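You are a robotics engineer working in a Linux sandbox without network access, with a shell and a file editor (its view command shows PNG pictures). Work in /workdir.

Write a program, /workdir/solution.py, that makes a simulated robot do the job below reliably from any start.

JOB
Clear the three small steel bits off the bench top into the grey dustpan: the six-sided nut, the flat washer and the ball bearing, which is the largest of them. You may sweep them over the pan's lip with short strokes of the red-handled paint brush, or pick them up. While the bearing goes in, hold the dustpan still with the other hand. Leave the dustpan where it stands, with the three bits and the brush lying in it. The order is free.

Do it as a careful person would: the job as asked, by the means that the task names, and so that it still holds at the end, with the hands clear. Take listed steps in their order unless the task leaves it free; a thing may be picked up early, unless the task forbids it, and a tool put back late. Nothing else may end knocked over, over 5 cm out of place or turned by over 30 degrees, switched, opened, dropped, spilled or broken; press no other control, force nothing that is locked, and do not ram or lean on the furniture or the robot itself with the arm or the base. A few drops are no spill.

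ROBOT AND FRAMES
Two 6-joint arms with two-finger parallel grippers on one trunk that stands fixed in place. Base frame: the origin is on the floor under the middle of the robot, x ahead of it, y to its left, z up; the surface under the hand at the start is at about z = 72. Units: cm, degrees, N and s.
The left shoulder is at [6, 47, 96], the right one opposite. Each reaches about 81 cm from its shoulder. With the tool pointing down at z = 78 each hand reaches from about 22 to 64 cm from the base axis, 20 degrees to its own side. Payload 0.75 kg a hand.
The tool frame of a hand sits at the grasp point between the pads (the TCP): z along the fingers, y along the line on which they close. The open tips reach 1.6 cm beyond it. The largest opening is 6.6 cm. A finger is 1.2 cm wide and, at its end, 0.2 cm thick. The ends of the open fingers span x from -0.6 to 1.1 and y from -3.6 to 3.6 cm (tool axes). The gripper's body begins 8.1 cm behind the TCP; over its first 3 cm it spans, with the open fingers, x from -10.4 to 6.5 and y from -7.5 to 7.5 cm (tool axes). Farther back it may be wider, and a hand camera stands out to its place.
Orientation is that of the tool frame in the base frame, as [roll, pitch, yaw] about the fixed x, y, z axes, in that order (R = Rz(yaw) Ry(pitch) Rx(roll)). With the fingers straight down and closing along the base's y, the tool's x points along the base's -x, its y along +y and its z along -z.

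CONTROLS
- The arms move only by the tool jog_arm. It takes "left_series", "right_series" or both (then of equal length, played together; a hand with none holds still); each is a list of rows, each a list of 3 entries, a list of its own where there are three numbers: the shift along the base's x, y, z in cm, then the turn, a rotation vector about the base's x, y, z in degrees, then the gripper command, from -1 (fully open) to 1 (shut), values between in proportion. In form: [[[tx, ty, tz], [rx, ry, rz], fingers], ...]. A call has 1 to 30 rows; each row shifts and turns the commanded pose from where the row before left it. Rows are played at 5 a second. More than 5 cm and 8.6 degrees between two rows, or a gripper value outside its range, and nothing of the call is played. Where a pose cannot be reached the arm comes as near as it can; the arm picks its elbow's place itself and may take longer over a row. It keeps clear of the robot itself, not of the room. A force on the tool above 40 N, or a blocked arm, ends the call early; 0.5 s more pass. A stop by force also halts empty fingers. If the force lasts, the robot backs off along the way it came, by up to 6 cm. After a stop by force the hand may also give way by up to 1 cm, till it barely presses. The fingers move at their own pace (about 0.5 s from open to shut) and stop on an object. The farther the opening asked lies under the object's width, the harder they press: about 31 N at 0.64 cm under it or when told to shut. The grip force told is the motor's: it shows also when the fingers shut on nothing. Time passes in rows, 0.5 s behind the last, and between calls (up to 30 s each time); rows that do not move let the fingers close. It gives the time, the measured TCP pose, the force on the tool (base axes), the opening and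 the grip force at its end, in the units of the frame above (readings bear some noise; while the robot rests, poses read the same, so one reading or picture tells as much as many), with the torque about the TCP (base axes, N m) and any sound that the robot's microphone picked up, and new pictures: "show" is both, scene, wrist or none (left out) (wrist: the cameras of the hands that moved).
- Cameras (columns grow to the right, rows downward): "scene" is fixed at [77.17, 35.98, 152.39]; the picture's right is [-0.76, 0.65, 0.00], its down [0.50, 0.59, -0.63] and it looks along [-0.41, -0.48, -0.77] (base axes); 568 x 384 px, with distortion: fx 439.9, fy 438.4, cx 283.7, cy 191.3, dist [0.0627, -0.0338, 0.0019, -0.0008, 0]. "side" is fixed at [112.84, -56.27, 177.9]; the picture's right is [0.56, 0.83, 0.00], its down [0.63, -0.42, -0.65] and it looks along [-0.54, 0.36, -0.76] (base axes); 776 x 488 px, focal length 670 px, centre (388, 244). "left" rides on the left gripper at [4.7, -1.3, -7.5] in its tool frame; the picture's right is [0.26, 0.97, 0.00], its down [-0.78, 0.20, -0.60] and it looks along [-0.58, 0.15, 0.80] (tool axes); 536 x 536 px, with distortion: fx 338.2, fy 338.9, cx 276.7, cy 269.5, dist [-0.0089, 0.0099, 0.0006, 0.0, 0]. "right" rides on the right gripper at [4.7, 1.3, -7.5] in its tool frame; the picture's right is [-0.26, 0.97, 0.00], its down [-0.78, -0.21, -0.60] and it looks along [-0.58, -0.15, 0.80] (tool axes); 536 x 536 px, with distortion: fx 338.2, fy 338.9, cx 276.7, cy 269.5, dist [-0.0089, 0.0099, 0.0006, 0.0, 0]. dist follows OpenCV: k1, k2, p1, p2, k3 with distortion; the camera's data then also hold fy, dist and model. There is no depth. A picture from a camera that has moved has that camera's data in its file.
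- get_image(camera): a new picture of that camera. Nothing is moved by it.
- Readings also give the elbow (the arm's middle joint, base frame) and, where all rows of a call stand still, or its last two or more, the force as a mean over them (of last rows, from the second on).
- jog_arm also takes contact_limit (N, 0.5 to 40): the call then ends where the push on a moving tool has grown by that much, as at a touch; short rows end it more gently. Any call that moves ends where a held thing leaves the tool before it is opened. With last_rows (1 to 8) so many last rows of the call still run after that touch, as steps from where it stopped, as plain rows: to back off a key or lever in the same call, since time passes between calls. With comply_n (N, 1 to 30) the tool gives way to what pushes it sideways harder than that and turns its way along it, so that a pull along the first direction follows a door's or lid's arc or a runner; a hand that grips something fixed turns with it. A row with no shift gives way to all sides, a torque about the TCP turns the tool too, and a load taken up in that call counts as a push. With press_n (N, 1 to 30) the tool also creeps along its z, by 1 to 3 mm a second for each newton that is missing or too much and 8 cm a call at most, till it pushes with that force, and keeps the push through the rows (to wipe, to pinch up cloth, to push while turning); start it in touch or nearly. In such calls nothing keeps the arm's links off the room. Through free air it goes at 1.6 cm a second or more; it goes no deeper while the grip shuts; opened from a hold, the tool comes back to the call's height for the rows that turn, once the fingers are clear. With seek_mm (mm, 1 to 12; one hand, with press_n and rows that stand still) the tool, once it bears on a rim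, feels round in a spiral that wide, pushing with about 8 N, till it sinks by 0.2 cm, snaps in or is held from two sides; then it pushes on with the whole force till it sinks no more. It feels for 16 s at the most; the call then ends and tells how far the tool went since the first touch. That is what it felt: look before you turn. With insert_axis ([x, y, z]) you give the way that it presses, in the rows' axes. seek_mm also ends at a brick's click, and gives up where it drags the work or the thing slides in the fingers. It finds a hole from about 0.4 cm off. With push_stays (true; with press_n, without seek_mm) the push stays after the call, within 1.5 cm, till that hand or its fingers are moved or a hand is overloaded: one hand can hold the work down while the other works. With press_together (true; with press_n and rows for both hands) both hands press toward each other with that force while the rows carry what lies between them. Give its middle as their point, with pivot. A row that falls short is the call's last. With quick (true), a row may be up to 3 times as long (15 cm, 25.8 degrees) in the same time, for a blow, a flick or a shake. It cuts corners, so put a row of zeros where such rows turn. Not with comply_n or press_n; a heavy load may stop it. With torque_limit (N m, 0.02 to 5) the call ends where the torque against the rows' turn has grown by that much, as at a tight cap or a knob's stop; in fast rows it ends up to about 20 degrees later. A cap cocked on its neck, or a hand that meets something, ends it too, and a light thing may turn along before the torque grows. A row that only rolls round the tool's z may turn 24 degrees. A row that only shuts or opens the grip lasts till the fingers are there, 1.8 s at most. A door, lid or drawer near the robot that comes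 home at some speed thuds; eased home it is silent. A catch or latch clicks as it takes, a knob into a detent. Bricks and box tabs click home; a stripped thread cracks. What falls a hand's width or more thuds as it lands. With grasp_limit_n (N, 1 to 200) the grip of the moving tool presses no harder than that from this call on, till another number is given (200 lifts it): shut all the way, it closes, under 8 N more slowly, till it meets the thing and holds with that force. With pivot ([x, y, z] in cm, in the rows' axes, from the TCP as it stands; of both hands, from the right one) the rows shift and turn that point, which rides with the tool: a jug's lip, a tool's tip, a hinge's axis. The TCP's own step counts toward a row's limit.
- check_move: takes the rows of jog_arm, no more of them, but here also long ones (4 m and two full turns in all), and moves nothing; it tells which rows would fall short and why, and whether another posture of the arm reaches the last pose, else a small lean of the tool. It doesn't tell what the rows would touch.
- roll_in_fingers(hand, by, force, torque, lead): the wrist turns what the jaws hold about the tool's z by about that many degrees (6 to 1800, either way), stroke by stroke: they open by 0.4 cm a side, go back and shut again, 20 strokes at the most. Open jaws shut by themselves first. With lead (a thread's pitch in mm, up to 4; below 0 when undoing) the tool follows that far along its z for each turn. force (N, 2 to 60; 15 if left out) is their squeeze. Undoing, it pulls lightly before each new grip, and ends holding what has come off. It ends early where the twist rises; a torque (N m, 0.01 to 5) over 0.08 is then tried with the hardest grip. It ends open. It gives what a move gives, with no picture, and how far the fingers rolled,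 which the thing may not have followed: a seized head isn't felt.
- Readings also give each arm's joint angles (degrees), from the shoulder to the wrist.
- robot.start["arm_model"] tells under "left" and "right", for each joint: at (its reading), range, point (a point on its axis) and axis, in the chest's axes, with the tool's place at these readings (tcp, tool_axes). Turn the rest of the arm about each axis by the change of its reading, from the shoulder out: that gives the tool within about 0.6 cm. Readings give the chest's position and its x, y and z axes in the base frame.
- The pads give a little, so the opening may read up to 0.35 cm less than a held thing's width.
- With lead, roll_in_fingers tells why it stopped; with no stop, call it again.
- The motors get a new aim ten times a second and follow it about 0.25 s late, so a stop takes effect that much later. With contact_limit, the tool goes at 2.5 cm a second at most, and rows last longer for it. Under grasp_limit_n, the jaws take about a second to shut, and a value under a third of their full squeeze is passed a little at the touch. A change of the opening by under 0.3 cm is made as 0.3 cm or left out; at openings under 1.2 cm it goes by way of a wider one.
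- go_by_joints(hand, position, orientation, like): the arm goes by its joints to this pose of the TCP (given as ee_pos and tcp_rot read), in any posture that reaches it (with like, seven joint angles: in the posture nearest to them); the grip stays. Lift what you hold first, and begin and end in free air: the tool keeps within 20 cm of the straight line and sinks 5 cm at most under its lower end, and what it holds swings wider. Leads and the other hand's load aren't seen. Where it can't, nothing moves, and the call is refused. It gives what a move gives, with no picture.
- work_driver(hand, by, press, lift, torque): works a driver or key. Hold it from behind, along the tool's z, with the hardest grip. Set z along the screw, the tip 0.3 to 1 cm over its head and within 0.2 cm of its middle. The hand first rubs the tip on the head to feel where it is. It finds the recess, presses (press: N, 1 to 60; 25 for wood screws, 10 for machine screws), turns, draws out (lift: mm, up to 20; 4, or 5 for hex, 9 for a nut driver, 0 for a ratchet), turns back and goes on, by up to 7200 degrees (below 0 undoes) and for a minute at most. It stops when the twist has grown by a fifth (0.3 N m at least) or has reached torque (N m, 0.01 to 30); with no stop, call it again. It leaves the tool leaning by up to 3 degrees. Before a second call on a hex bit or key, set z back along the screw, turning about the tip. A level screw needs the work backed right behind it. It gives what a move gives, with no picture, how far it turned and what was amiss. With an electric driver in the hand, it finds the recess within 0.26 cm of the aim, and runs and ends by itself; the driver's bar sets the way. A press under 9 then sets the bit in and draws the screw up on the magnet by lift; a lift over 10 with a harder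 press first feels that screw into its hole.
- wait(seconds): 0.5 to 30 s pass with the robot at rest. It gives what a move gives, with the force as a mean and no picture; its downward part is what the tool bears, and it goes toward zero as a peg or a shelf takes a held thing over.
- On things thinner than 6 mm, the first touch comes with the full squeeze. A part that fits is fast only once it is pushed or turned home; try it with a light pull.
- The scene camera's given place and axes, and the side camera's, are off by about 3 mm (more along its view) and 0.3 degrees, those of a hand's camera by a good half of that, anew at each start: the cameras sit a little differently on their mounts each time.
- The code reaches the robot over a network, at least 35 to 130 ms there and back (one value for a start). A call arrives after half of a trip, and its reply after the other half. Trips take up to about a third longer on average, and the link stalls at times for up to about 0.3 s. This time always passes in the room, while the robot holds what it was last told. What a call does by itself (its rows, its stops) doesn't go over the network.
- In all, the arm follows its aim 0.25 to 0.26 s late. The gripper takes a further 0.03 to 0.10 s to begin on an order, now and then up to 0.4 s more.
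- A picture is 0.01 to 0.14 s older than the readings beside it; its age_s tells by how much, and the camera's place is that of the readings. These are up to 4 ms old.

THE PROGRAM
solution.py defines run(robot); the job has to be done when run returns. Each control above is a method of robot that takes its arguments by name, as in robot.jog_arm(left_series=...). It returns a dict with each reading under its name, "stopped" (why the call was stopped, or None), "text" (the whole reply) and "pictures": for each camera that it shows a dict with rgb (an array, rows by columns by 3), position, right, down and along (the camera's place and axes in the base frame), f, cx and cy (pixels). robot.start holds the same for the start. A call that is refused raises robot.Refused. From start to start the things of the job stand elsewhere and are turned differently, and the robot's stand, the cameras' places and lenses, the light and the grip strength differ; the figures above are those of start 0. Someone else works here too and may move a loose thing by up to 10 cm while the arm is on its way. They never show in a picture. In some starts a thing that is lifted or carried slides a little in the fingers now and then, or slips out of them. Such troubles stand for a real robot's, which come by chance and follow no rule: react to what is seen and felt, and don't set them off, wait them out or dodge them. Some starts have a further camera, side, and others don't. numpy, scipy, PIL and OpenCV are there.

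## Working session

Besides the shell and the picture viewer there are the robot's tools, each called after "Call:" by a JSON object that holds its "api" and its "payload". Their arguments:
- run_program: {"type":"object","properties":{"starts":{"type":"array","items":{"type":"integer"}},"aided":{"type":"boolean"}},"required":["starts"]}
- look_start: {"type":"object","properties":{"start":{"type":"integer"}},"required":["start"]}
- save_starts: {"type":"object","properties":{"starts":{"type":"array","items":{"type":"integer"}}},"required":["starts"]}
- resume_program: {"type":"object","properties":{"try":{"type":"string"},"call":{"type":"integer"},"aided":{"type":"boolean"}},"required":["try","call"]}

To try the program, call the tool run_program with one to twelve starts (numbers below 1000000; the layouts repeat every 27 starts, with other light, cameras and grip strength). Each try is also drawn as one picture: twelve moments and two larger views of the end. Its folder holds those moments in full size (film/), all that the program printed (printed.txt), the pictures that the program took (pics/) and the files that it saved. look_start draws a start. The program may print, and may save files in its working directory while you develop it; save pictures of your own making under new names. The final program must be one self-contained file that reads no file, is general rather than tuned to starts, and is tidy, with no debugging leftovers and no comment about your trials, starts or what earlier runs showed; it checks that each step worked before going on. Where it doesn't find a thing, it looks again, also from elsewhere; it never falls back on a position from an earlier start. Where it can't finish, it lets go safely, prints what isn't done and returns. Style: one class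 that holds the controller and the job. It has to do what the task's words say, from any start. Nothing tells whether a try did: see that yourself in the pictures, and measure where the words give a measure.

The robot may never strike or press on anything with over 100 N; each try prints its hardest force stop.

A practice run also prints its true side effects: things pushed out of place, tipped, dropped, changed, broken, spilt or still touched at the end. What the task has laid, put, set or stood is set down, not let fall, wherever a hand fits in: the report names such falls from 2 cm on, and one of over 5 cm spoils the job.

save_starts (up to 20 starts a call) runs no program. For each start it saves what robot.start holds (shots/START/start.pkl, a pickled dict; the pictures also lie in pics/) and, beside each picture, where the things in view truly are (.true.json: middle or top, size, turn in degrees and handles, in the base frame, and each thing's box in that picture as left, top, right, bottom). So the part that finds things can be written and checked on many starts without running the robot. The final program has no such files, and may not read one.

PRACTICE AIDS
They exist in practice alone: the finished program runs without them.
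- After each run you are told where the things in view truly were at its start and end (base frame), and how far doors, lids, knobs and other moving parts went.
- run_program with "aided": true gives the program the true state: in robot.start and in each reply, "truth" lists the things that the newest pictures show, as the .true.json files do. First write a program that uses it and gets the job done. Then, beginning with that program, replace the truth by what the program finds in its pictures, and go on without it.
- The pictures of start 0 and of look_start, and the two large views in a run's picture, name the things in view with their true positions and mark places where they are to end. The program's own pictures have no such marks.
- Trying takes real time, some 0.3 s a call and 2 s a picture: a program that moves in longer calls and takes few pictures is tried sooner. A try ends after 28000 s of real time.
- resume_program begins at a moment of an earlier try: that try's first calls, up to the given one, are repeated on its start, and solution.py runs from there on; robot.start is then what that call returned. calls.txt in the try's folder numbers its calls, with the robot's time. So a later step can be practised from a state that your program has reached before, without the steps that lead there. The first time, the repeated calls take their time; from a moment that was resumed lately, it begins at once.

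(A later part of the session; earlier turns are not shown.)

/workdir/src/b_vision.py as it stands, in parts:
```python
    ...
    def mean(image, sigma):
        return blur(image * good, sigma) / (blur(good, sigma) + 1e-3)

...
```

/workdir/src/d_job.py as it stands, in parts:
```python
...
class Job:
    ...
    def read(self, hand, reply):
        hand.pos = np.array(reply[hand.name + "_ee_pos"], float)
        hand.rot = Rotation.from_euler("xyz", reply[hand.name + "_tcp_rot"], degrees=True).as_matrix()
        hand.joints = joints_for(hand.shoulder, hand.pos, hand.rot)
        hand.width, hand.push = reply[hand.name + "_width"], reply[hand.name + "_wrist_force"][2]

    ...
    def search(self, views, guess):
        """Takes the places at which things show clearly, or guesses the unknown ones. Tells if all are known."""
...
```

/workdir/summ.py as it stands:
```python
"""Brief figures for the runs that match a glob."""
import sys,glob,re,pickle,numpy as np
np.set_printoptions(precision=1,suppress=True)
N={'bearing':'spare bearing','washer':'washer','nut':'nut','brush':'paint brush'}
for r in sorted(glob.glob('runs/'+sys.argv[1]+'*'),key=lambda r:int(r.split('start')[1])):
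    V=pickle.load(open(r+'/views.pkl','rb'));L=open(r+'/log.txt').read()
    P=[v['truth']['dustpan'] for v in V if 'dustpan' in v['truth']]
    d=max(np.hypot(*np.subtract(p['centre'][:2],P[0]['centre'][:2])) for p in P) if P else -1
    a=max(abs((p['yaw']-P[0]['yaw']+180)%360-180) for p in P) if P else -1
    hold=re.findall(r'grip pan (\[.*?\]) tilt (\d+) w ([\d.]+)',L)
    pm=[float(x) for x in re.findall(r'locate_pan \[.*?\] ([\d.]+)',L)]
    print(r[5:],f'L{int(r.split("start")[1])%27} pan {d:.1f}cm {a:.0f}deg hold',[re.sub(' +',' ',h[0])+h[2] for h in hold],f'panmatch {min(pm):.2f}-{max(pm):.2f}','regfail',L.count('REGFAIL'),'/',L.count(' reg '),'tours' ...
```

Call:
{"api": "run_program", "payload": {"starts": [43,40,60,54,55,56,57,58], "aided": true}}

```text
start 43: the program ran to its end; ended at 302 s after 255 calls; force stops 0; side effects: none; picture: runs/009_start43/film.png
truly, at the start (base frame, cm): nut middle [37.1, 38.1, 72.4], turned -82.0 degrees; dustpan middle [59.9, 11.6, 75.2], turned 172.0 degrees; washer middle [49.1, 47.8, 72.1], turned 173.0 degrees; spare bearing middle [41.9, 40.9, 72.5], turned -16.0 degrees; paint brush middle [49.3, -12.4, 72.8], turned -16.0 degrees; burnt copper hank middle [57.5, -25.9, 72.9], turned -55.0 degrees; burnt copper hank middle [58.6, -31.6, 72.9], turned -160.0 degrees; copper scrap tray middle [60.5, -30.2, 73.7], turned -88.0 degrees; burnt copper hank middle [62.9, -28.0, 72.9], turned -102.0 degrees
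truly, at the end (base frame, cm): nut middle [53.4, 5.3, 72.8], turned 52.0 degrees; dustpan middle [59.7, 11.7, 75.2], turned 173.0 degrees; washer middle [49.4, 15.3, 72.6], turned 117.0 degrees; spare bearing middle [51.6, 21.0, 73.0], turned -95.0 degrees; paint brush middle [51.4, 11.1, 73.3], turned 47.0 degrees; burnt copper hank middle [58.6, -31.6, 72.9], turned -160.0 degrees; burnt copper hank middle [57.5, -25.9, 72.9], turned -55.0 degrees; copper scrap tray middle [60.5, -30.2, 73.7], turned -88.0 degrees; burnt copper hank middle [62.6, -35.2, 72.9], turned -32.0 degrees; burnt copper hank middle [62.9, -28.0, 72.9], turned -102.0 degrees
truly, parts that move: parts drawer slides from 0 (shut) to 320 (open) mm: 0 at the start, 0 to 0 on the way, 0 at the end; tool drawer slides from 0 (shut) to 320 (open) mm: 0 at the start, 0 to 0 on the way, 0 at the end; pliers handle turns from 0 (shut) to 32 (open) degrees: -0 at the start, -0 to -0 on the way, -0 at the end; kitchen scale tare button slides from 0 (shut) to 2 (open) mm: -0 at the start, -0 to -0 on the way, -0 at the end
Setback: the left hand's move ended early (stopped in row 8 (left hand): the held thing left the tool; the commanded pose is now the measured one).
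The bits and the brush lie in the dustpan.
calls 255 pictures 57 t 301.1

start 40: the program ran to its end; ended at 316 s after 246 calls; force stops 0; side effects: none; picture: runs/009_start40/film.png
truly, at the start (base frame, cm): nut middle [38.5, 38.8, 72.4], turned -81.0 degrees; dustpan middle [54.4, 7.6, 75.2], turned 18.0 degrees; washer middle [48.5, 31.1, 72.1], turned -137.0 degrees; spare bearing middle [38.4, 44.9, 72.5], turned -107.0 degrees; paint brush middle [64.2, -20.6, 72.8], turned 152.0 degrees
truly, at the end (base frame, cm): nut middle [57.9, 9.1, 72.8], turned 99.0 degrees; dustpan middle [54.1, 8.0, 75.2], turned 18.0 degrees; washer middle [53.1, 17.2, 72.5], turned 179.0 degrees; spare bearing middle [54.9, 12.8, 72.9], turned 102.0 degrees; paint brush middle [62.1, 10.3, 73.2], turned -64.0 degrees; burnt copper hank middle [52.5, -34.1, 72.9], turned -55.0 degrees; burnt copper hank middle [53.6, -39.8, 72.9], turned -160.0 degrees; copper scrap tray middle [55.5, -38.4, 73.7], turned -88.0 degrees; burnt copper hank middle [57.6, -43.4, 72.9], turned -32.0 degrees; burnt copper hank middle [57.9, -36.2, 72.9], turned -102.0 degrees; taped screwdriver middle [70.6, 53.2, 72.9], turned 21.0 degrees; kitchen scale tare button middle [70.4, -44.4, 73.9], slid to -0.0 (shut 0.0, open 0.2)
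truly, parts that move: kitchen scale tare button slides from 0 (shut) to 2 (open) mm: -0 at the start, -0 to -0 on the way, -0 at the end; pliers handle turns from 0 (shut) to 32 (open) degrees: -0 at the start, -0 to -0 on the way, -0 at the end
Setback: the fingers missed the brush.
The bits and the brush lie in the dustpan.
calls 246 pictures 56 t 315.5

start 60: the program ran to its end; ended at 306 s after 243 calls; force stops 0; side effects: none; picture: runs/009_start60/film.png
truly, at the start (base frame, cm): nut middle [28.7, 21.9, 72.4], turned 68.0 degrees; dustpan middle [51.6, 1.8, 75.2], turned 12.0 degrees; washer middle [47.6, 26.0, 72.1], turned -8.0 degrees; spare bearing middle [39.4, 32.8, 72.5], turned -136.0 degrees; paint brush middle [60.7, -23.0, 72.8], turned 170.0 degrees
truly, at the end (base frame, cm): nut middle [50.8, 8.2, 72.7], turned -50.0 degrees; dustpan middle [51.4, 1.8, 75.2], turned 11.0 degrees; washer middle [54.3, 5.3, 72.5], turned 64.0 degrees; spare bearing middle [54.6, 9.8, 72.9], turned 3.0 degrees; paint brush middle [58.2, 1.9, 73.3], turned -115.0 degrees; burnt copper hank middle [52.5, -38.4, 72.9], turned -55.0 degrees; burnt copper hank middle [53.6, -44.1, 72.9], turned -160.0 degrees; copper scrap tray middle [55.5, -42.7, 73.7], turned -88.0 degrees; burnt copper hank middle [57.9, -40.5, 72.9], turned -102.0 degrees; burnt copper hank middle [57.6, -47.7, 72.9], turned -32.0 degrees; taped screwdriver middle [70.6, 53.2, 72.9], turned 21.0 degrees
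truly, parts that move: pliers handle turns from 0 (shut) to 32 (open) degrees: -0 at the start, -0 to -0 on the way, -0 at the end; kitchen scale tare button slides from 0 (shut) to 2 (open) mm: -0 at the start, -0 to -0 on the way, -0 at the end
Setback: there is no room to put the brush down.
The bits and the brush lie in the dustpan.
calls 243 pictures 54 t 304.5

start 54: the program ran to its end; ended at 280 s after 218 calls; force stops 0; side effects: none; picture: runs/009_start54/film.png
truly, at the start (base frame, cm): nut middle [53.6, 11.4, 72.4], turned 135.0 degrees; dustpan middle [51.1, -13.4, 75.2], turned -172.0 degrees; washer middle [61.5, 9.1, 72.1], turned -93.0 degrees; spare bearing middle [46.3, 13.4, 72.5], turned -131.0 degrees; paint brush middle [54.0, -34.3, 72.8], turned -171.0 degrees
truly, at the end (base frame, cm): nut middle [39.2, -5.2, 72.8], turned 90.0 degrees; dustpan middle [51.0, -13.3, 75.2], turned -172.0 degrees; washer middle [51.3, -19.4, 72.5], turned 112.0 degrees; spare bearing middle [41.1, -8.8, 73.0], turned 136.0 degrees; paint brush middle [46.1, -13.7, 73.2], turned -113.0 degrees; burnt copper hank middle [57.5, -53.3, 72.9], turned -55.0 degrees; parts drawer middle [46.0, -33.7, 58.6], slid to 0.0 (shut 0.0, open 32.0); burnt copper hank middle [58.6, -59.0, 72.9], turned -160.0 degrees; copper scrap tray middle [60.5, -57.6, 73.7], turned -88.0 degrees; tool drawer middle [46.0, 54.9, 58.6], slid to 0.0 (shut 0.0, open 32.0); burnt copper hank middle [62.9, -55.4, 72.9], turned -102.0 degrees
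truly, parts that move: parts drawer slides from 0 (shut) to 320 (open) mm: 0 at the start, 0 to 0 on the way, 0 at the end; tool drawer slides from 0 (shut) to 320 (open) mm: 0 at the start, 0 to 0 on the way, 0 at the end; tape drawer slides from 0 (shut) to 320 (open) mm: 0 at the start, 0 to 0 on the way, 0 at the end; pliers handle turns from 0 (shut) to 32 (open) degrees: -0 at the start, -0 to -0 on the way, -0 at the end
The bits and the brush lie in the dustpan.
calls 218 pictures 53 t 279.1

start 55: the program ran to its end; ended at 217 s after 174 calls; force stops 0; side effects: none; picture: runs/009_start55/film.png
truly, at the start (base frame, cm): nut middle [35.6, 40.7, 72.4], turned 89.0 degrees; dustpan middle [36.9, 4.4, 75.2], turned 27.0 degrees; washer middle [47.7, 40.6, 72.1], turned 56.0 degrees; spare bearing middle [37.7, 32.4, 72.5], turned 31.0 degrees; paint brush middle [49.2, -23.2, 72.8], turned 174.0 degrees
truly, at the end (base frame, cm): nut middle [34.4, 14.4, 72.8], turned 69.0 degrees; dustpan middle [36.8, 5.1, 75.2], turned 26.0 degrees; washer middle [46.5, 7.2, 72.6], turned -128.0 degrees; spare bearing middle [35.6, 9.6, 72.9], turned 99.0 degrees; paint brush middle [40.8, 5.8, 73.2], turned 88.0 degrees; burnt copper hank middle [52.5, -33.6, 72.9], turned -55.0 degrees; burnt copper hank middle [53.6, -39.3, 72.9], turned -160.0 degrees; copper scrap tray middle [55.5, -37.9, 73.7], turned -88.0 degrees; burnt copper hank middle [57.6, -42.9, 72.9], turned -32.0 degrees; burnt copper hank middle [57.9, -35.7, 72.9], turned -102.0 degrees
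truly, parts that move: parts drawer slides from 0 (shut) to 320 (open) mm: 0 at the start, 0 to 0 on the way, 0 at the end; pliers handle turns from 0 (shut) to 32 (open) degrees: -0 at the start, -0 to -0 on the way, -0 at the end; kitchen scale tare button slides from 0 (shut) to 2 (open) mm: -0 at the start, -0 to -0 on the way, -0 at the end
The bits and the brush lie in the dustpan.
calls 174 pictures 47 t 216.4

start 56: the program ran to its end; ended at 315 s after 234 calls; force stops 0; side effects: none; picture: runs/009_start56/film.png
truly, at the start (base frame, cm): nut middle [48.8, 27.3, 72.4], turned -100.0 degrees; dustpan middle [48.3, -7.6, 75.2], turned 24.0 degrees; washer middle [52.7, 24.5, 72.1], turned -77.0 degrees; spare bearing middle [47.4, 18.1, 72.5], turned -116.0 degrees; paint brush middle [50.3, -31.7, 72.8], turned -175.0 degrees; tape drawer middle [46.0, 10.6, 58.6], slid to 0.0 (shut 0.0, open 32.0)
truly, at the end (base frame, cm): nut middle [48.4, -1.7, 72.8], turned 104.0 degrees; dustpan middle [48.3, -7.4, 75.2], turned 24.0 degrees; washer middle [47.9, -4.0, 72.5], turned -175.0 degrees; spare bearing middle [47.6, 2.0, 72.9], turned -137.0 degrees; paint brush middle [52.9, -6.1, 73.2], turned 83.0 degrees; burnt copper hank middle [57.5, -44.0, 72.9], turned -55.0 degrees; burnt copper hank middle [58.6, -49.7, 72.9], turned -160.0 degrees; copper scrap tray middle [60.5, -48.3, 73.7], turned -88.0 degrees; burnt copper hank middle [62.9, -46.1, 72.9], turned -102.0 degrees; burnt copper hank middle [62.6, -53.3, 72.9], turned -32.0 degrees; tool drawer middle [46.0, 54.9, 58.6], slid to 0.0 (shut 0.0, open 32.0)
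truly, parts that move: tape drawer slides from 0 (shut) to 320 (open) mm: 0 at the start, 0 to 0 on the way, 0 at the end; parts drawer slides from 0 (shut) to 320 (open) mm: 0 at the start, 0 to 0 on the way, 0 at the end; tool drawer slides from 0 (shut) to 320 (open) mm: 0 at the start, 0 to 0 on the way, 0 at the end; pliers handle turns from 0 (shut) to 32 (open) degrees: -0 at the start, -0 to -0 on the way, -0 at the end; kitchen scale tare button slides from 0 (shut) to 2 (open) mm: -0 at the start, -0 to -0 on the way, -0 at the end
Setback: the washer isn't under the hand any more.
The bits and the brush lie in the dustpan.
calls 234 pictures 56 t 313.8

start 57: the program ran to its end; ended at 235 s after 189 calls; force stops 0; side effects: none; picture: runs/009_start57/film.png
truly, at the start (base frame, cm): nut middle [33.7, 26.5, 72.4], turned 118.0 degrees; dustpan middle [40.4, 3.5, 75.2], turned 17.0 degrees; washer middle [61.6, 30.8, 72.1], turned -18.0 degrees; spare bearing middle [30.8, 35.8, 72.5], turned -168.0 degrees; paint brush middle [63.9, -21.0, 72.8], turned -16.0 degrees; taped screwdriver middle [70.6, 58.2, 72.9], turned 21.0 degrees; pliers handle middle [75.6, 52.9, 73.0], turned to -0.0 degrees (shut 0.0, open 32.0); pliers middle [77.5, 51.4, 73.0], turned 38.0 degrees; burnt copper hank middle [52.5, -34.1, 72.9], turned -55.0 degrees
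truly, at the end (base frame, cm): nut middle [38.4, 9.0, 72.7], turned 178.0 degrees; dustpan middle [40.4, 3.7, 75.2], turned 16.0 degrees; washer middle [40.1, 5.6, 72.5], turned -128.0 degrees; spare bearing middle [41.5, 10.9, 72.9], turned 171.0 degrees; paint brush middle [46.5, 4.4, 73.2], turned 76.0 degrees; burnt copper hank middle [52.5, -34.1, 72.9], turned -55.0 degrees; burnt copper hank middle [53.6, -39.8, 72.9], turned -160.0 degrees; copper scrap tray middle [55.5, -38.4, 73.7], turned -88.0 degrees; burnt copper hank middle [57.9, -36.2, 72.9], turned -102.0 degrees; burnt copper hank middle [57.6, -43.4, 72.9], turned -32.0 degrees
truly, parts that move: pliers handle turns from 0 (shut) to 32 (open) degrees: -0 at the start, -0 to -0 on the way, -0 at the end; kitchen scale tare button slides from 0 (shut) to 2 (open) mm: -0 at the start, -0 to -0 on the way, -0 at the end
The bits and the brush lie in the dustpan.
calls 189 pictures 48 t 233.7

start 58: the program ran to its end; ended at 359 s after 296 calls; force stops 0; side effects: none; picture: runs/009_start58/film.png
truly, at the start (base frame, cm): nut middle [29.0, 11.6, 72.4], turned 36.0 degrees; dustpan middle [40.3, -7.5, 75.2], turned 6.0 degrees; washer middle [51.5, 21.6, 72.1], turned 88.0 degrees; spare bearing middle [32.9, 24.5, 72.5], turned 69.0 degrees; paint brush middle [56.3, -36.5, 72.8], turned 165.0 degrees; burnt copper hank middle [53.9, -49.7, 72.9], turned -55.0 degrees
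truly, at the end (base frame, cm): nut middle [50.2, -12.9, 72.8], turned 27.0 degrees; dustpan middle [40.6, -8.2, 75.2], turned 8.0 degrees; washer middle [39.4, -1.2, 72.5], turned 123.0 degrees; spare bearing middle [43.1, 0.8, 72.9], turned -150.0 degrees; paint brush middle [45.8, -8.2, 73.2], turned 66.0 degrees; burnt copper hank middle [53.9, -49.7, 72.9], turned -55.0 degrees; burnt copper hank middle [55.0, -55.4, 72.9], turned -160.0 degrees; copper scrap tray middle [56.9, -54.0, 73.7], turned -88.0 degrees; burnt copper hank middle [59.3, -51.8, 72.9], turned -102.0 degrees; burnt copper hank middle [59.0, -59.0, 72.9], turned -32.0 degrees
truly, parts that move: tool drawer slides from 0 (shut) to 320 (open) mm: 0 at the start, 0 to 0 on the way, 0 at the end; parts drawer slides from 0 (shut) to 320 (open) mm: 0 at the start, 0 to 0 on the way, 0 at the end; tape drawer slides from 0 (shut) to 320 (open) mm: 0 at the start, 0 to 0 on the way, 0 at the end; kitchen scale tare button slides from 0 (shut) to 2 (open) mm: -0 at the start, -0 to -0 on the way, -0 at the end
Setback: the right hand feels nothing under it.
The bits and the brush lie in the dustpan.
calls 296 pictures 58 t 358.0
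```

```bash
cd /workdir && cp solution.py sol_dev_v2.py; python3 summ.py 009; f() { sed 's/ \+/ /2g; s/sag \[[^]]*\]//' | grep -v "fit_pan\|fit_brush" | cut -c1-140; }; echo == 40; grep -B6 "! pick" runs/009_start40/log.txt | f; echo == 60; grep -B12 "! put_away" runs/009_start60/log.txt | grep -v "jog\|follow" | f;  grep "plan brush\|choose" runs/009_start60/log.txt | f; echo == 58; grep -B28 "! touch" runs/009_start58/log.txt | f
```

```text
009_start40 L13 pan 0.5cm 0deg hold ['[-14.96 0. 5.01]2.14'] panmatch 0.44-0.58 regfail 2 / 20 tours 0 touch 0.7
009_start43 L16 pan 0.2cm 1deg hold [] panmatch 0.50-0.58 regfail 0 / 20 tours 0 touch 0.5
009_start54 L0 pan 0.1cm 0deg hold ['[ 0.61 12.1 4.5 ]0.26'] panmatch 0.56-0.66 regfail 3 / 17 tours 0 touch 0.5
009_start55 L1 pan 0.8cm 1deg hold ['[-14.86 0. 5.07]2.0'] panmatch 0.47-0.56 regfail 2 / 14 tours 0 touch 0.2
009_start56 L2 pan 0.3cm 0deg hold ['[-14.89 0. 5.08]2.16'] panmatch 0.49-0.63 regfail 3 / 20 tours 0 touch 0.5
009_start57 L3 pan 0.2cm 1deg hold ['[-14.89 0. 5.08]2.14'] panmatch 0.50-0.60 regfail 2 / 14 tours 0 touch 0.6
009_start58 L4 pan 0.8cm 2deg hold ['[-14.89 0. 5.08]2.16'] panmatch 0.44-0.59 regfail 4 / 18 tours 0 touch 1.3
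009_start60 L6 pan 0.2cm 1deg hold ['[-14.89 0. 5.08]2.16'] panmatch 0.53-0.61 regfail 1 / 19 tours 0 touch 0.2
== 40
      jog [29.14 -4.49 73.41] push 8.6 w4.3
    touch height -0.09
    look #16 l z73.2 - shift [-0.1 1.42 0.29] twist [-2.06 -0.89 -0.26]
    spot brush near [ 29.55 -8.3 -80.8 ] -> [ 29.6 -8.4 -80.34] truth ([29.9, -9.5, 72.8], -80.0, 0)
    fingers l 0.0 -> 2.59 at [28.91 -4.68 73.49] F[-5.1, 5.2, 5.5] 33.0
    ! pick the fingers missed the brush
== 60
    touch height 0.21
    look #12 r z73.5 - shift [-0.16 -0.36 -0.16] twist [-1.07 0.71 -0.72]
    spot brush near [ 60.42 -23.06 169.54] -> [ 60.32 -23.06 169.54] truth ([60.7, -23.0, 72.8], 170.0, 0)
    fingers r 0.0 -> 5.0 at [ 57.08 -22.04 73.28] F[-2.0, 0.6, 4.8] 30.9
    grip brush [3.49 0. 1.3 ] tilt 40 w 5.0
  ! put_away there is no room to put the brush down
plan brush right cost 35.3 direct True tilt 40 w4.8 yaw 170 goal [ 7. -1.]
plan brush right cost 35.3 direct True tilt 40 w4.8 yaw 170 goal [ 7. -1.]
  choose_goal [ 54.14 9.64 111.72] in pan [4.5 7.2]
    plan brush right cost 35.2 direct True tilt 40 w4.8 yaw 170 goal [ 7. -1.]
    plan brush right cost 40.6 direct True tilt 40 w4.8 yaw 170 goal [ 7. -1.]
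  choose_goal [ 58.26 2.12 -115.78] in pan [ 7. -1.]
  choose_goal [ 53.94 4.7 111.72] in pan [3.3 2.4]
  choose_goal [ 50.86 7.74 -168.28] in pan [0.9 6. ]
== 58
    look #14 r z89.8 reg shift [ 0.64 -0.46 -1.33] twist [-1.43 1.45 -0.77]
    locate_pan [40.72 -8.24 7.23] 0.45 was [40.44 -7.7 5.8 ] truth ([40.5, -8.0, 75.2], 7.0, 0)
    follow r n8 at [ 44.03 -10.88 77.19] miss [-0.26 0.05 0.24] 0.3  F[4.0, 2.4, 5.0] w2.16
    > touch [call 99 t=142.7]
      follow r n2 at [ 44.18 -11.02 75.39] miss [-0.11 -0.09 -0.16] 0.7  F[-14.9, -13.6, 4.2] w2.16
      follow r n1 at [ 44.34 -10.95 75.28] miss [ 0.05 -0.02 -0.27] 0.3  F[14.0, 13.6, -4.8] w2.16
      follow r n1 at [ 44.31 -10.97 75.27] miss [ 0.02 -0.04 -0.28] 0.3  F[8.2, 5.8, -5.4] w2.16
      follow r n1 at [ 44.24 -10.98 75.21] miss [-0.05 -0.05 -0.34] 0.3  F[10.9, 11.2, -7.6] w2.16
      follow r n1 at [ 44.34 -10.85 75.1 ] miss [0.05 0.08 0.25] 0.6  F[9.0, 8.4, -0.1] w2.16
      jog [ 44.4 -10.8 75.08] push 0.9 w2.16
      jog [ 44.42 -10.78 75.05] push 2.6 w2.14
      jog [ 44.42 -10.76 75. ] push 3.9 w2.14
      jog [ 44.46 -10.72 74.96] push 3.6 w2.14
      jog [ 44.44 -10.74 74.78] push 4.0 w2.14
      jog [ 44.45 -10.72 74.55] push 5.0 w2.14
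      jog [ 44.43 -10.72 74.37] push 4.4 w2.14
      jog [ 44.44 -10.74 74.12] push 4.9 w2.14
      jog [ 44.47 -10.71 74. ] push 4.6 w2.14
      jog [ 44.41 -10.77 73.73] push 4.5 w2.14
      jog [ 44.48 -10.69 73.69] push 4.0 w2.14
      jog [ 44.4 -10.77 73.41] push 4.0 w2.14
      jog [ 44.34 -10.81 73.11] push 4.2 w2.14
      jog [ 44.41 -10.77 72.95] push 4.3 w2.14
      jog [ 44.36 -10.82 72.75] push 5.9 w2.14
      jog [ 44.4 -10.76 72.72] push 6.3 w2.14
      jog [ 44.45 -10.72 72.67] push 7.4 w2.14
      jog [ 44.52 -10.67 72.63] push 9.2 w2.14
      ! touch the right hand feels nothing under it
```

```bash
cd /workdir && cat > t_place.py <<'EOF'
import sys,glob,re,numpy as np
np.set_printoptions(precision=1,suppress=True,linewidth=200)
num=lambda s:np.array([float(x) for x in re.findall(r'-?\d+\.?\d*',s)])
E={'brush':[],'bit':[]};PE=[]
for r in sorted(glob.glob('runs/'+sys.argv[1]+'*')):
    L=open(r+'/log.txt').read().split('\n');out=[];pe=[];goal=None;off=None
    for l in L:
        m=re.search(r'locate_pan \[(.*?)\] (\S+) was (.*?) truth \(\[(.*?)\], (\S+),',l)
        if m:
            pan=np.r_[num(m[4])[:2],float(m[5])];e=num(m[1])[:2]-pan[:2]
            if off is None: off=e
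            else: pe.append(np.hypot(*(e-off)));PE.append(pe[-1])
        m=re.search(r'choose_goal \[(.*?)\] in pan \[(.*?)\]',l)
        if m: goal=num(m[2]);gy=num(m[1])[2]
        m=re.search(r'spot (\w+) near \[(.*?)\] -> (.*?) truth \(\[(.*?)\], (\S+),',l)
        if m and goal is not None:
            a=np.radians(pan[2]);R=np.array([[np.cos(a),np.sin(a)],[-np.sin(a),np.cos(a)]])
            e=R@(num(m[4])[:2]-pan[:2])-goal
            if goal[0]>-4 and goal[0]<13 and abs(goal[1])<12 and abs(num(m[2])[2]-gy)<1:
                out.append(f"{m[1][:2]}{e}"+(f"{(float(m[5])-gy+180)%360-180:.0f}" if m[1]=='brush' else ''));E['brush' if m[1]=='brush' else 'bit'].append(np.hypot(*e))
            goal=None
    if len(sys.argv)>2: print(r[5:],' '.join(out),'pan',np.array(pe))
for k,v in list(E.items())+[('pan',PE)]: print(k,len(v),'rms %.2f max %.2f'%(np.sqrt(np.mean(np.square(v))),max(v)))
EOF
python3 t_place.py 009 v
```

```text
009_start40 be[-0.1 -0.5] br[ 0.2 -0.3]1 wa[-0.2 -0.5] nu[ 0.7 -0.1] pan [0.  0.2 0.2 0.  0.1 0.  0.  0.  0.1 0.1 0. ]
009_start43 be[0.1 0.3] br[1.2 0.6]2 wa[0.2 0.1] nu[-0.2 -0.1] pan [0.2 0.2 0.2 0.1 0.1 0.1 0.2 0.4 0.3 0.1 0.1]
009_start54 be[-0.1  0.1] br[-0.1 -0.3]-1 wa[-0.2  0.1] nu[ 0.1 -0.1] pan [0.4 0.3 0.1 0.3 0.2 0.3 0.4 0.3 0.2 0.1 0.2]
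009_start55 be[-0.1 -0.2] br[-1.1 -0.1]1 wa[0.4 0.1] nu[-0.2 -0.2] pan [0.3 0.4 0.3 0.3 0.1 0.2 0.1 0.  0.3 0.2]
009_start56 be[ 0.1 -0.3] br[-0.4  0.3]-1 wa[ 0.  -0.3] nu[ 0.3 -0.8] pan [0.1 0.  0.  0.1 0.2 0.1 0.1 0.2 0.1 0.1 0.1]
009_start57 be[-0.3 -0.5] br[-0.  0.]-0 wa[-0.7 -0.5] nu[-0.2 -0.4] pan [0.1 0.1 0.1 0.  0.1 0.  0.1 0.2 0.1 0.1]
009_start58 be[0.5 0. ] br[0.2 0.3]0 wa[0. 1.] nu[-0.4  1.2] pan [0.1 0.3 0.2 0.1 0.1 0.2 0.2 0.  0.2 0.  0.2 0.1]
009_start60 be[0.2 0.1] br[-0.2 -0.2]1 wa[0.2 0.5] nu[-0.3  0.4] pan [0.  0.1 0.  0.  0.1 0.2 0.1 0.  0.1 0.  0.1]
brush 8 rms 0.68 max 1.31
bit 24 rms 0.55 max 1.29
pan 87 rms 0.18 max 0.42
```

```bash
cd /workdir && ls && wc -l src/*.py && cat build.sh && cat src/a_head.py && cat src/c_arm.py
```

```text
__pycache__
avg.py
build.sh
cacheviews.py
fin0.py
kin0.py
lg.sh
lib0.py
mont.py
o1.txt
o2.txt
pics
reg0.py
runs
shots
showv.py
sol_dev_v2.py
solution.py
src
src_v1
start0
sub.py
summ.py
t2.py
t3.py
t_brush.py
t_err.py
t_flat.py
t_hang.py
t_hold.py
t_place.py
t_plan.py
t_rand.py
t_ring.py
t_vis.py
tbl.py
v
views.pkl
vlib.py
  115 src/a_head.py
  350 src/b_vision.py
  138 src/c_arm.py
  642 src/d_job.py
   98 src/z_dev.py
 1343 total
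#!/bin/sh
cd /workdir
cat src/a_head.py src/b_vision.py src/c_arm.py src/d_job.py > solution.py
[ "$1" = dev ] && cat src/z_dev.py >> solution.py
python3 -m py_compile solution.py && wc -l solution.py
"""Clears the nut, the washer and the ball bearing into the dustpan and lays the brush in with them.

Lengths are in cm and angles in radians, unless they are marked as degrees. A thing's pose is
(x, y, yaw) on the bench; a hand's pose is a position and a rotation matrix.
"""
from types import SimpleNamespace

import cv2
import numpy as np
from scipy.optimize import least_squares
from scipy.spatial import cKDTree
from scipy.spatial.transform import Rotation

BENCH = 72.0
UP = np.array([0.0, 0.0, 1.0])
DOWN = np.diag([-1.0, 1.0, -1.0])

# The map of the bench top, on which pictures are compared.
CELL = 0.2
MAP = np.stack(np.meshgrid(np.arange(14, 90, CELL), np.arange(-62, 62, CELL), [BENCH], indexing="ij"), -1)[:, :, 0]

# The gripper, in tool axes: the middle of the fingertips' end, and the largest opening.
TIP = np.array([0.36, 0.0, 1.6])
OPEN = 6.6

# The dustpan, in its own axes: x runs from the handle to the lip, heights count from the bench.
PAN_BACK, PAN_TEETH, PAN_FLOOR_END, PAN_LIP, PAN_SIDE, PAN_FLOOR = -4.3, -3.1, 12.5, 17.15, 12.1, 0.35
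WALL_X, WALL_TOP = (PAN_BACK, 1.5, PAN_LIP), (5.2, 5.2, 0.7)
HANDLE_X, HANDLE_TOP, HANDLE_HALF = (-17.15, PAN_BACK), (6.4, 5.3), 1.15

# The brush, in its own axes: x runs from the handle's end to the bristles.
BRUSH_X = (-11.1, -10.3, -8.5, -6.0, -3.5, -2.0, 0.0, 1.6, 11.0)
BRUSH_HALF = (0.3, 1.2, 1.55, 1.35, 1.05, 1.3, 2.1, 2.4, 2.6)
BRUSH_RED_END, BRUSH_THICK = 1.6, 1.7

# The bits: outer radius, radius of the hole, height.
BITS = {"bearing": (1.75, 0.76, 1.1), "washer": (1.2, 0.53, 0.25), "nut": (0.87, 0.43, 0.8)}

THINGS = ("bearing", "brush", "washer", "nut")


# ---------------------------------------------------------------- geometry

def turn(axis, angle):
    """Rotation matrices about the axis 0, 1 or 2, for any array of angles."""
    angle = np.asarray(angle, float)
    i, j = (axis + 1) % 3, (axis + 2) % 3
    out = np.zeros(angle.shape + (3, 3))
    out[..., axis, axis] = 1
    out[..., i, i] = out[..., j, j] = np.cos(angle)
    out[..., j, i] = np.sin(angle)
    out[..., i, j] = -np.sin(angle)
    return out


def matrix(rotvec):
    return Rotation.from_rotvec(rotvec).as_matrix()


def rotvec(rot):
    return Rotation.from_matrix(rot).as_rotvec()


def inverse(rot):
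    return np.swapaxes(rot, -1, -2)


def wrap(angle):
    return (angle + np.pi) % (2 * np.pi) - np.pi


def length(vectors):
    return np.linalg.norm(vectors, axis=-1)


def grid(*axes):
    """All combinations of the axes' values, one a row."""
    return np.stack(np.meshgrid(*axes, indexing="ij"), -1).reshape(-1, len(axes)).astype(float)


def to_base(poses, points):
    """Points (n, 3) of a thing that lies at poses (..., 3), in the base frame: (..., n, 3)."""
    poses = np.asarray(poses, float)
    origin = poses * [1, 1, 0] + BENCH * UP
    return np.asarray(points, float) @ inverse(turn(2, poses[..., 2])) + origin[..., None, :]


def to_thing(pose, points):
    """Points of the base frame in the axes of a thing that lies at the pose."""
    return (points - [pose[0], pose[1], BENCH]) @ turn(2, pose[2])


def outline(lines, spacing):
    """Points along straight lines, and the lines' direction at each."""
    points, ways = [], []
    for a, b in np.asarray(lines, float):
        n = max(2, int(length(b - a) / spacing))
        points.append(a + (np.arange(n)[:, None] + 0.5) / n * (b - a))
        ways.append(np.tile((b - a) / length(b - a), (n, 1)))
    return np.vstack(points), np.vstack(ways)


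def mirrored(lines):
    return np.concatenate([lines, np.asarray(lines) * [1, -1, 1]])


def climb(score, start, steps):
    """The best point of ever finer grids round the start, and its score; steps holds (step, count) pairs."""
    best, value = np.asarray(start, float), 0.0
    for step, count in steps:
        points = best + grid(*[np.arange(-count, count + 1) * s if s else [0] for s in step])
        values = score(points, step[0])
        best, value = points[values.argmax()], values.max()
    return best, value



# ---------------------------------------------------------------- the arms

UPPER_ARM, FOREARM, WRIST_TO_TCP = 30.6, 30.0, 20.0

# For waist, shoulder, elbow and the three wrist joints: their range, and half of what they stick by.
JOINT_LOW = np.radians([-170, -80, 6, -170, 5, -171])
JOINT_HIGH = np.radians([170, 81, 160, 170, 125, 171])
JOINT_PLAY = np.radians([0.1, 0.7, 0.3, 0.1, 0.12, 0.12])
JOINT_FINE = np.radians([0.08, 0.08, 0.12, 0.25, 0.25, 0.5])


def joints_for(shoulder, pos, rot):
    """The joint angles for poses; toward a pose out of reach the arm is stretched."""
    x, y, z = np.moveaxis(pos - WRIST_TO_TCP * rot[..., 2] - shoulder, -1, 0)
    cosine = (x * x + y * y + z * z - UPPER_ARM ** 2 - FOREARM ** 2) / (2 * UPPER_ARM * FOREARM)
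    waist, bend = np.arctan2(y, x), np.arccos(np.clip(cosine, -1, 1))
    lean = np.arctan2(np.hypot(x, y), z) - np.arctan2(FOREARM * np.sin(bend), UPPER_ARM + FOREARM * np.cos(bend))
    m = inverse(turn(2, waist) @ turn(1, lean + bend)) @ rot
    wrist = (np.arctan2(m[..., 1, 2], m[..., 0, 2]), np.arccos(np.clip(m[..., 2, 2], -1, 1)),
             np.arctan2(m[..., 2, 1], -m[..., 2, 0]))
    return np.stack([waist, lean, bend, *wrist], -1)


def chain(shoulder, joints):
    """The elbow, the wrist, the TCP and the tool's rotation at the joint angles."""
    q = np.moveaxis(joints, -1, 0)
    upper = turn(2, q[0]) @ turn(1, q[1])
    fore = upper @ turn(1, q[2])
    rot = fore @ turn(2, q[3]) @ turn(1, q[4]) @ turn(2, q[5])
    elbow = shoulder + UPPER_ARM * upper[..., 2]
    wrist = elbow + FOREARM * fore[..., 2]
    return elbow, wrist, wrist + WRIST_TO_TCP * rot[..., 2], rot


def posture_cost(joints):
    """How awkward postures are; infinite for those that leave no room to correct the pose."""
    _, lean, bend, swivel, pitch, roll = np.moveaxis(np.degrees(joints), -1, 0)
    cost = (np.maximum(lean - 62, 0) / 6) ** 2 + (np.maximum(45 - bend, 0) / 12) ** 2 + (roll / 130) ** 2
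    fits = (lean < 79) & (bend > 18) & (bend < 150) & (pitch > 18) & (pitch < 118)
    return np.where(fits & (np.abs(swivel) < 75) & (np.abs(roll) < 160), cost, np.inf)


def raised(pos, rot, height):
    """The place from which the tool comes down to a pose along its own axis."""
    return pos + height * rot[:, 2] / rot[2, 2]


# ---------------------------------------------------------------- shapes and grasps

# Balls (x, y, z, radius) in tool axes that fill the gripper's body: rail, camera, housing and wrist.
BODY = np.array([(x, y, -9.6, 2.0) for x in (-1.4, 1.4) for y in (-6, -2, 2, 6)]
                + [(4.5, y, -8.8, 2.3) for y in (-1.3, 1.3)] + [(-8.6, y, -12.4, 2.3) for y in (-2, 2)]
                + [(-4.5, 0, -13, 3.0), (0, 0, -14.5, 4.0), (0, 0, -WRIST_TO_TCP, 4.5)])
FINGER = np.array([(TIP[0] + x, 0.22 * back, TIP[2] - back, 0.15 + 0.22 * back)
                   for back in (0.3, 1.2, 2.4, 4.0, 6.2) for x in (-0.35, 0.35)])
OPENS = np.outer(np.repeat([0.5, -0.5, 0], [len(FINGER), len(FINGER), len(BODY)]), [0, 1, 0, 0])
FINGER_FACE = np.array([TIP + (across * (0.47 + 0.2 * back), 0, -back)
                        for back in np.arange(0, 2.5, 0.04) for across in np.linspace(-1, 1, 9)])
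ROBOT_FRONT = grid([17.6], np.arange(-60, 60), np.arange(78, 84.5))
TILTS = np.radians(np.arange(-40, 41, 5))


def gripper_balls(opening):
    """The balls that fill the fingers and the body, for any array of openings."""
    return np.vstack([FINGER, FINGER * [1, -1, 1, 1], BODY]) + np.multiply.outer(opening, OPENS)


def hull(name):
    """Points on and in a thing, in its own axes."""
    if name == "pan":
        rim = [(PAN_BACK, 0, WALL_TOP[0])] + [(x, PAN_SIDE, top) for x, top in zip(WALL_X, WALL_TOP)]
        tops = [*zip(rim, rim[1:]), [(PAN_TEETH, y, WALL_TOP[0]) for y in (0, PAN_SIDE - 2)]]
        lines = [np.multiply(top, (1, 1, share)) for top in tops for share in np.arange(1.03, 0, -0.16)]
        lines += [[(x, y, top - under) for x, top in zip(HANDLE_X, HANDLE_TOP)]
                  for y in (0.4, HANDLE_HALF) for under in (0, 1.7)]
        return outline(mirrored(lines), 0.6)[0]
    if name == "brush":
        x = np.linspace(BRUSH_X[0], BRUSH_X[-1], 28)
        return np.vstack([np.c_[x, side * np.interp(x, BRUSH_X, BRUSH_HALF), np.full(len(x), z)]
                          for side, z in ((-1, 0.2), (-1, BRUSH_THICK), (0, 0.2), (1, BRUSH_THICK), (1, 0.2))])
    outer, _, height = BITS[name]
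    return np.array([(share * outer * np.cos(a), share * outer * np.sin(a), z)
                     for a in np.arange(10) * np.pi / 5 for share, z in ((1, 0.1), (1, height), (0.4, 0.1))])


def grasps_for(name):
    """Tool poses in a thing's axes, with the thing's width there and a cost.

    The table tells where the fingertips go (x, y, z, yaw), the width, and how much worse than the best place it is.
    With no width, the fingertips don't grip but press down.
    """
    if name == "pan":
        handle = [(x, 0, np.interp(x, HANDLE_X, HANDLE_TOP) - 2.7, 0, 2 * HANDLE_HALF, 0) for x in (-14.5, -12, -9.5)]
        sides = [(x, y, max(np.interp(x, WALL_X, WALL_TOP) - 2.3, 0.9), 0, 0.2, max(6, x - 3))
                 for x in (-1.5, 1, 3.5, 6, 8.5, 11, 13) for y in (-PAN_SIDE, PAN_SIDE)]
        back = [((PAN_BACK + PAN_TEETH) / 2, y, WALL_TOP[0] - 2, np.pi / 2, PAN_TEETH - PAN_BACK, 10)
                for y in (-8.5, -6.5, 6.5, 8.5)]
        floor = [(PAN_FLOOR_END, y, PAN_FLOOR, yaw, 0, 25) for y in (-8, 8) for yaw in np.arange(4) * np.pi / 4]
        table, yaws, depth = handle + sides + back + floor, (0, np.pi), 2.2
    elif name == "brush":
        table = [(-3.5, 0, 0, 0, 2.1, 0), (3.4, 0, 0, 0, 4.8, 3), (-8.2, 0, 0, 0, 3.1, 8)]
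        yaws, depth = (0, np.pi), BRUSH_THICK
    else:
        table, yaws, depth = [(0, 0, 0, 0, 2 * BITS[name][0], 0)], (0,), 0.8 * BITS[name][2]
    index, yaw, tilt = grid(range(len(table)), yaws, TILTS).T
    table = np.array(table, float)[index.astype(int)]
    rot = turn(2, yaw + table[:, 3]) @ turn(1, tilt) @ DOWN
    face = FINGER_FACE @ inverse(rot)
    lowest = face[..., 2].min(1)
    grips = face[..., 2:] < lowest[:, None, None] + depth
    middle = (face * grips).sum(1) / grips.sum(1)
    # Leaning is awkward, and more so toward the camera, which then sees the bench at a flat angle.
    cost = table[:, 5] + (np.degrees(tilt) / 13) ** 2 + 9 * np.maximum(-rot[:, 2, 0], 0)
    return SimpleNamespace(pos=table[:, :3] - np.c_[middle[:, :2], lowest], rot=rot, width=table[:, 4], cost=cost)


def one_of(grasps, index):
    return SimpleNamespace(**{key: values[index] for key, values in vars(grasps).items()})


def gaps(pos, rot, balls, obstacles):
    """For each pose of the tool, how far the balls that ride with it stay from the obstacles and the bench."""
    centres, radii = pos[:, None] + balls[..., :3] @ inverse(rot), balls[..., 3]
    free = obstacles.query(centres, distance_upper_bound=7.5)[0] - radii
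    headroom = np.where(radii >= BODY[:, 3].min(), centres[..., 2] - radii - BENCH - 1.2, np.inf)
    return np.minimum(free, headroom).min(1, initial=3.0)


def crowding(gap):
    return np.where(gap > 0.3, (np.maximum(2.0 - gap, 0) / 0.5) ** 2, np.inf)


def pan_margin(points, front):
    """How far points, in the dustpan's axes, lie inside its walls and behind a line across it."""
    x, y = points[..., 0], points[..., 1]
    return np.minimum(np.minimum(x - PAN_BACK, front - x), PAN_SIDE - np.abs(y)).min(-1)
```

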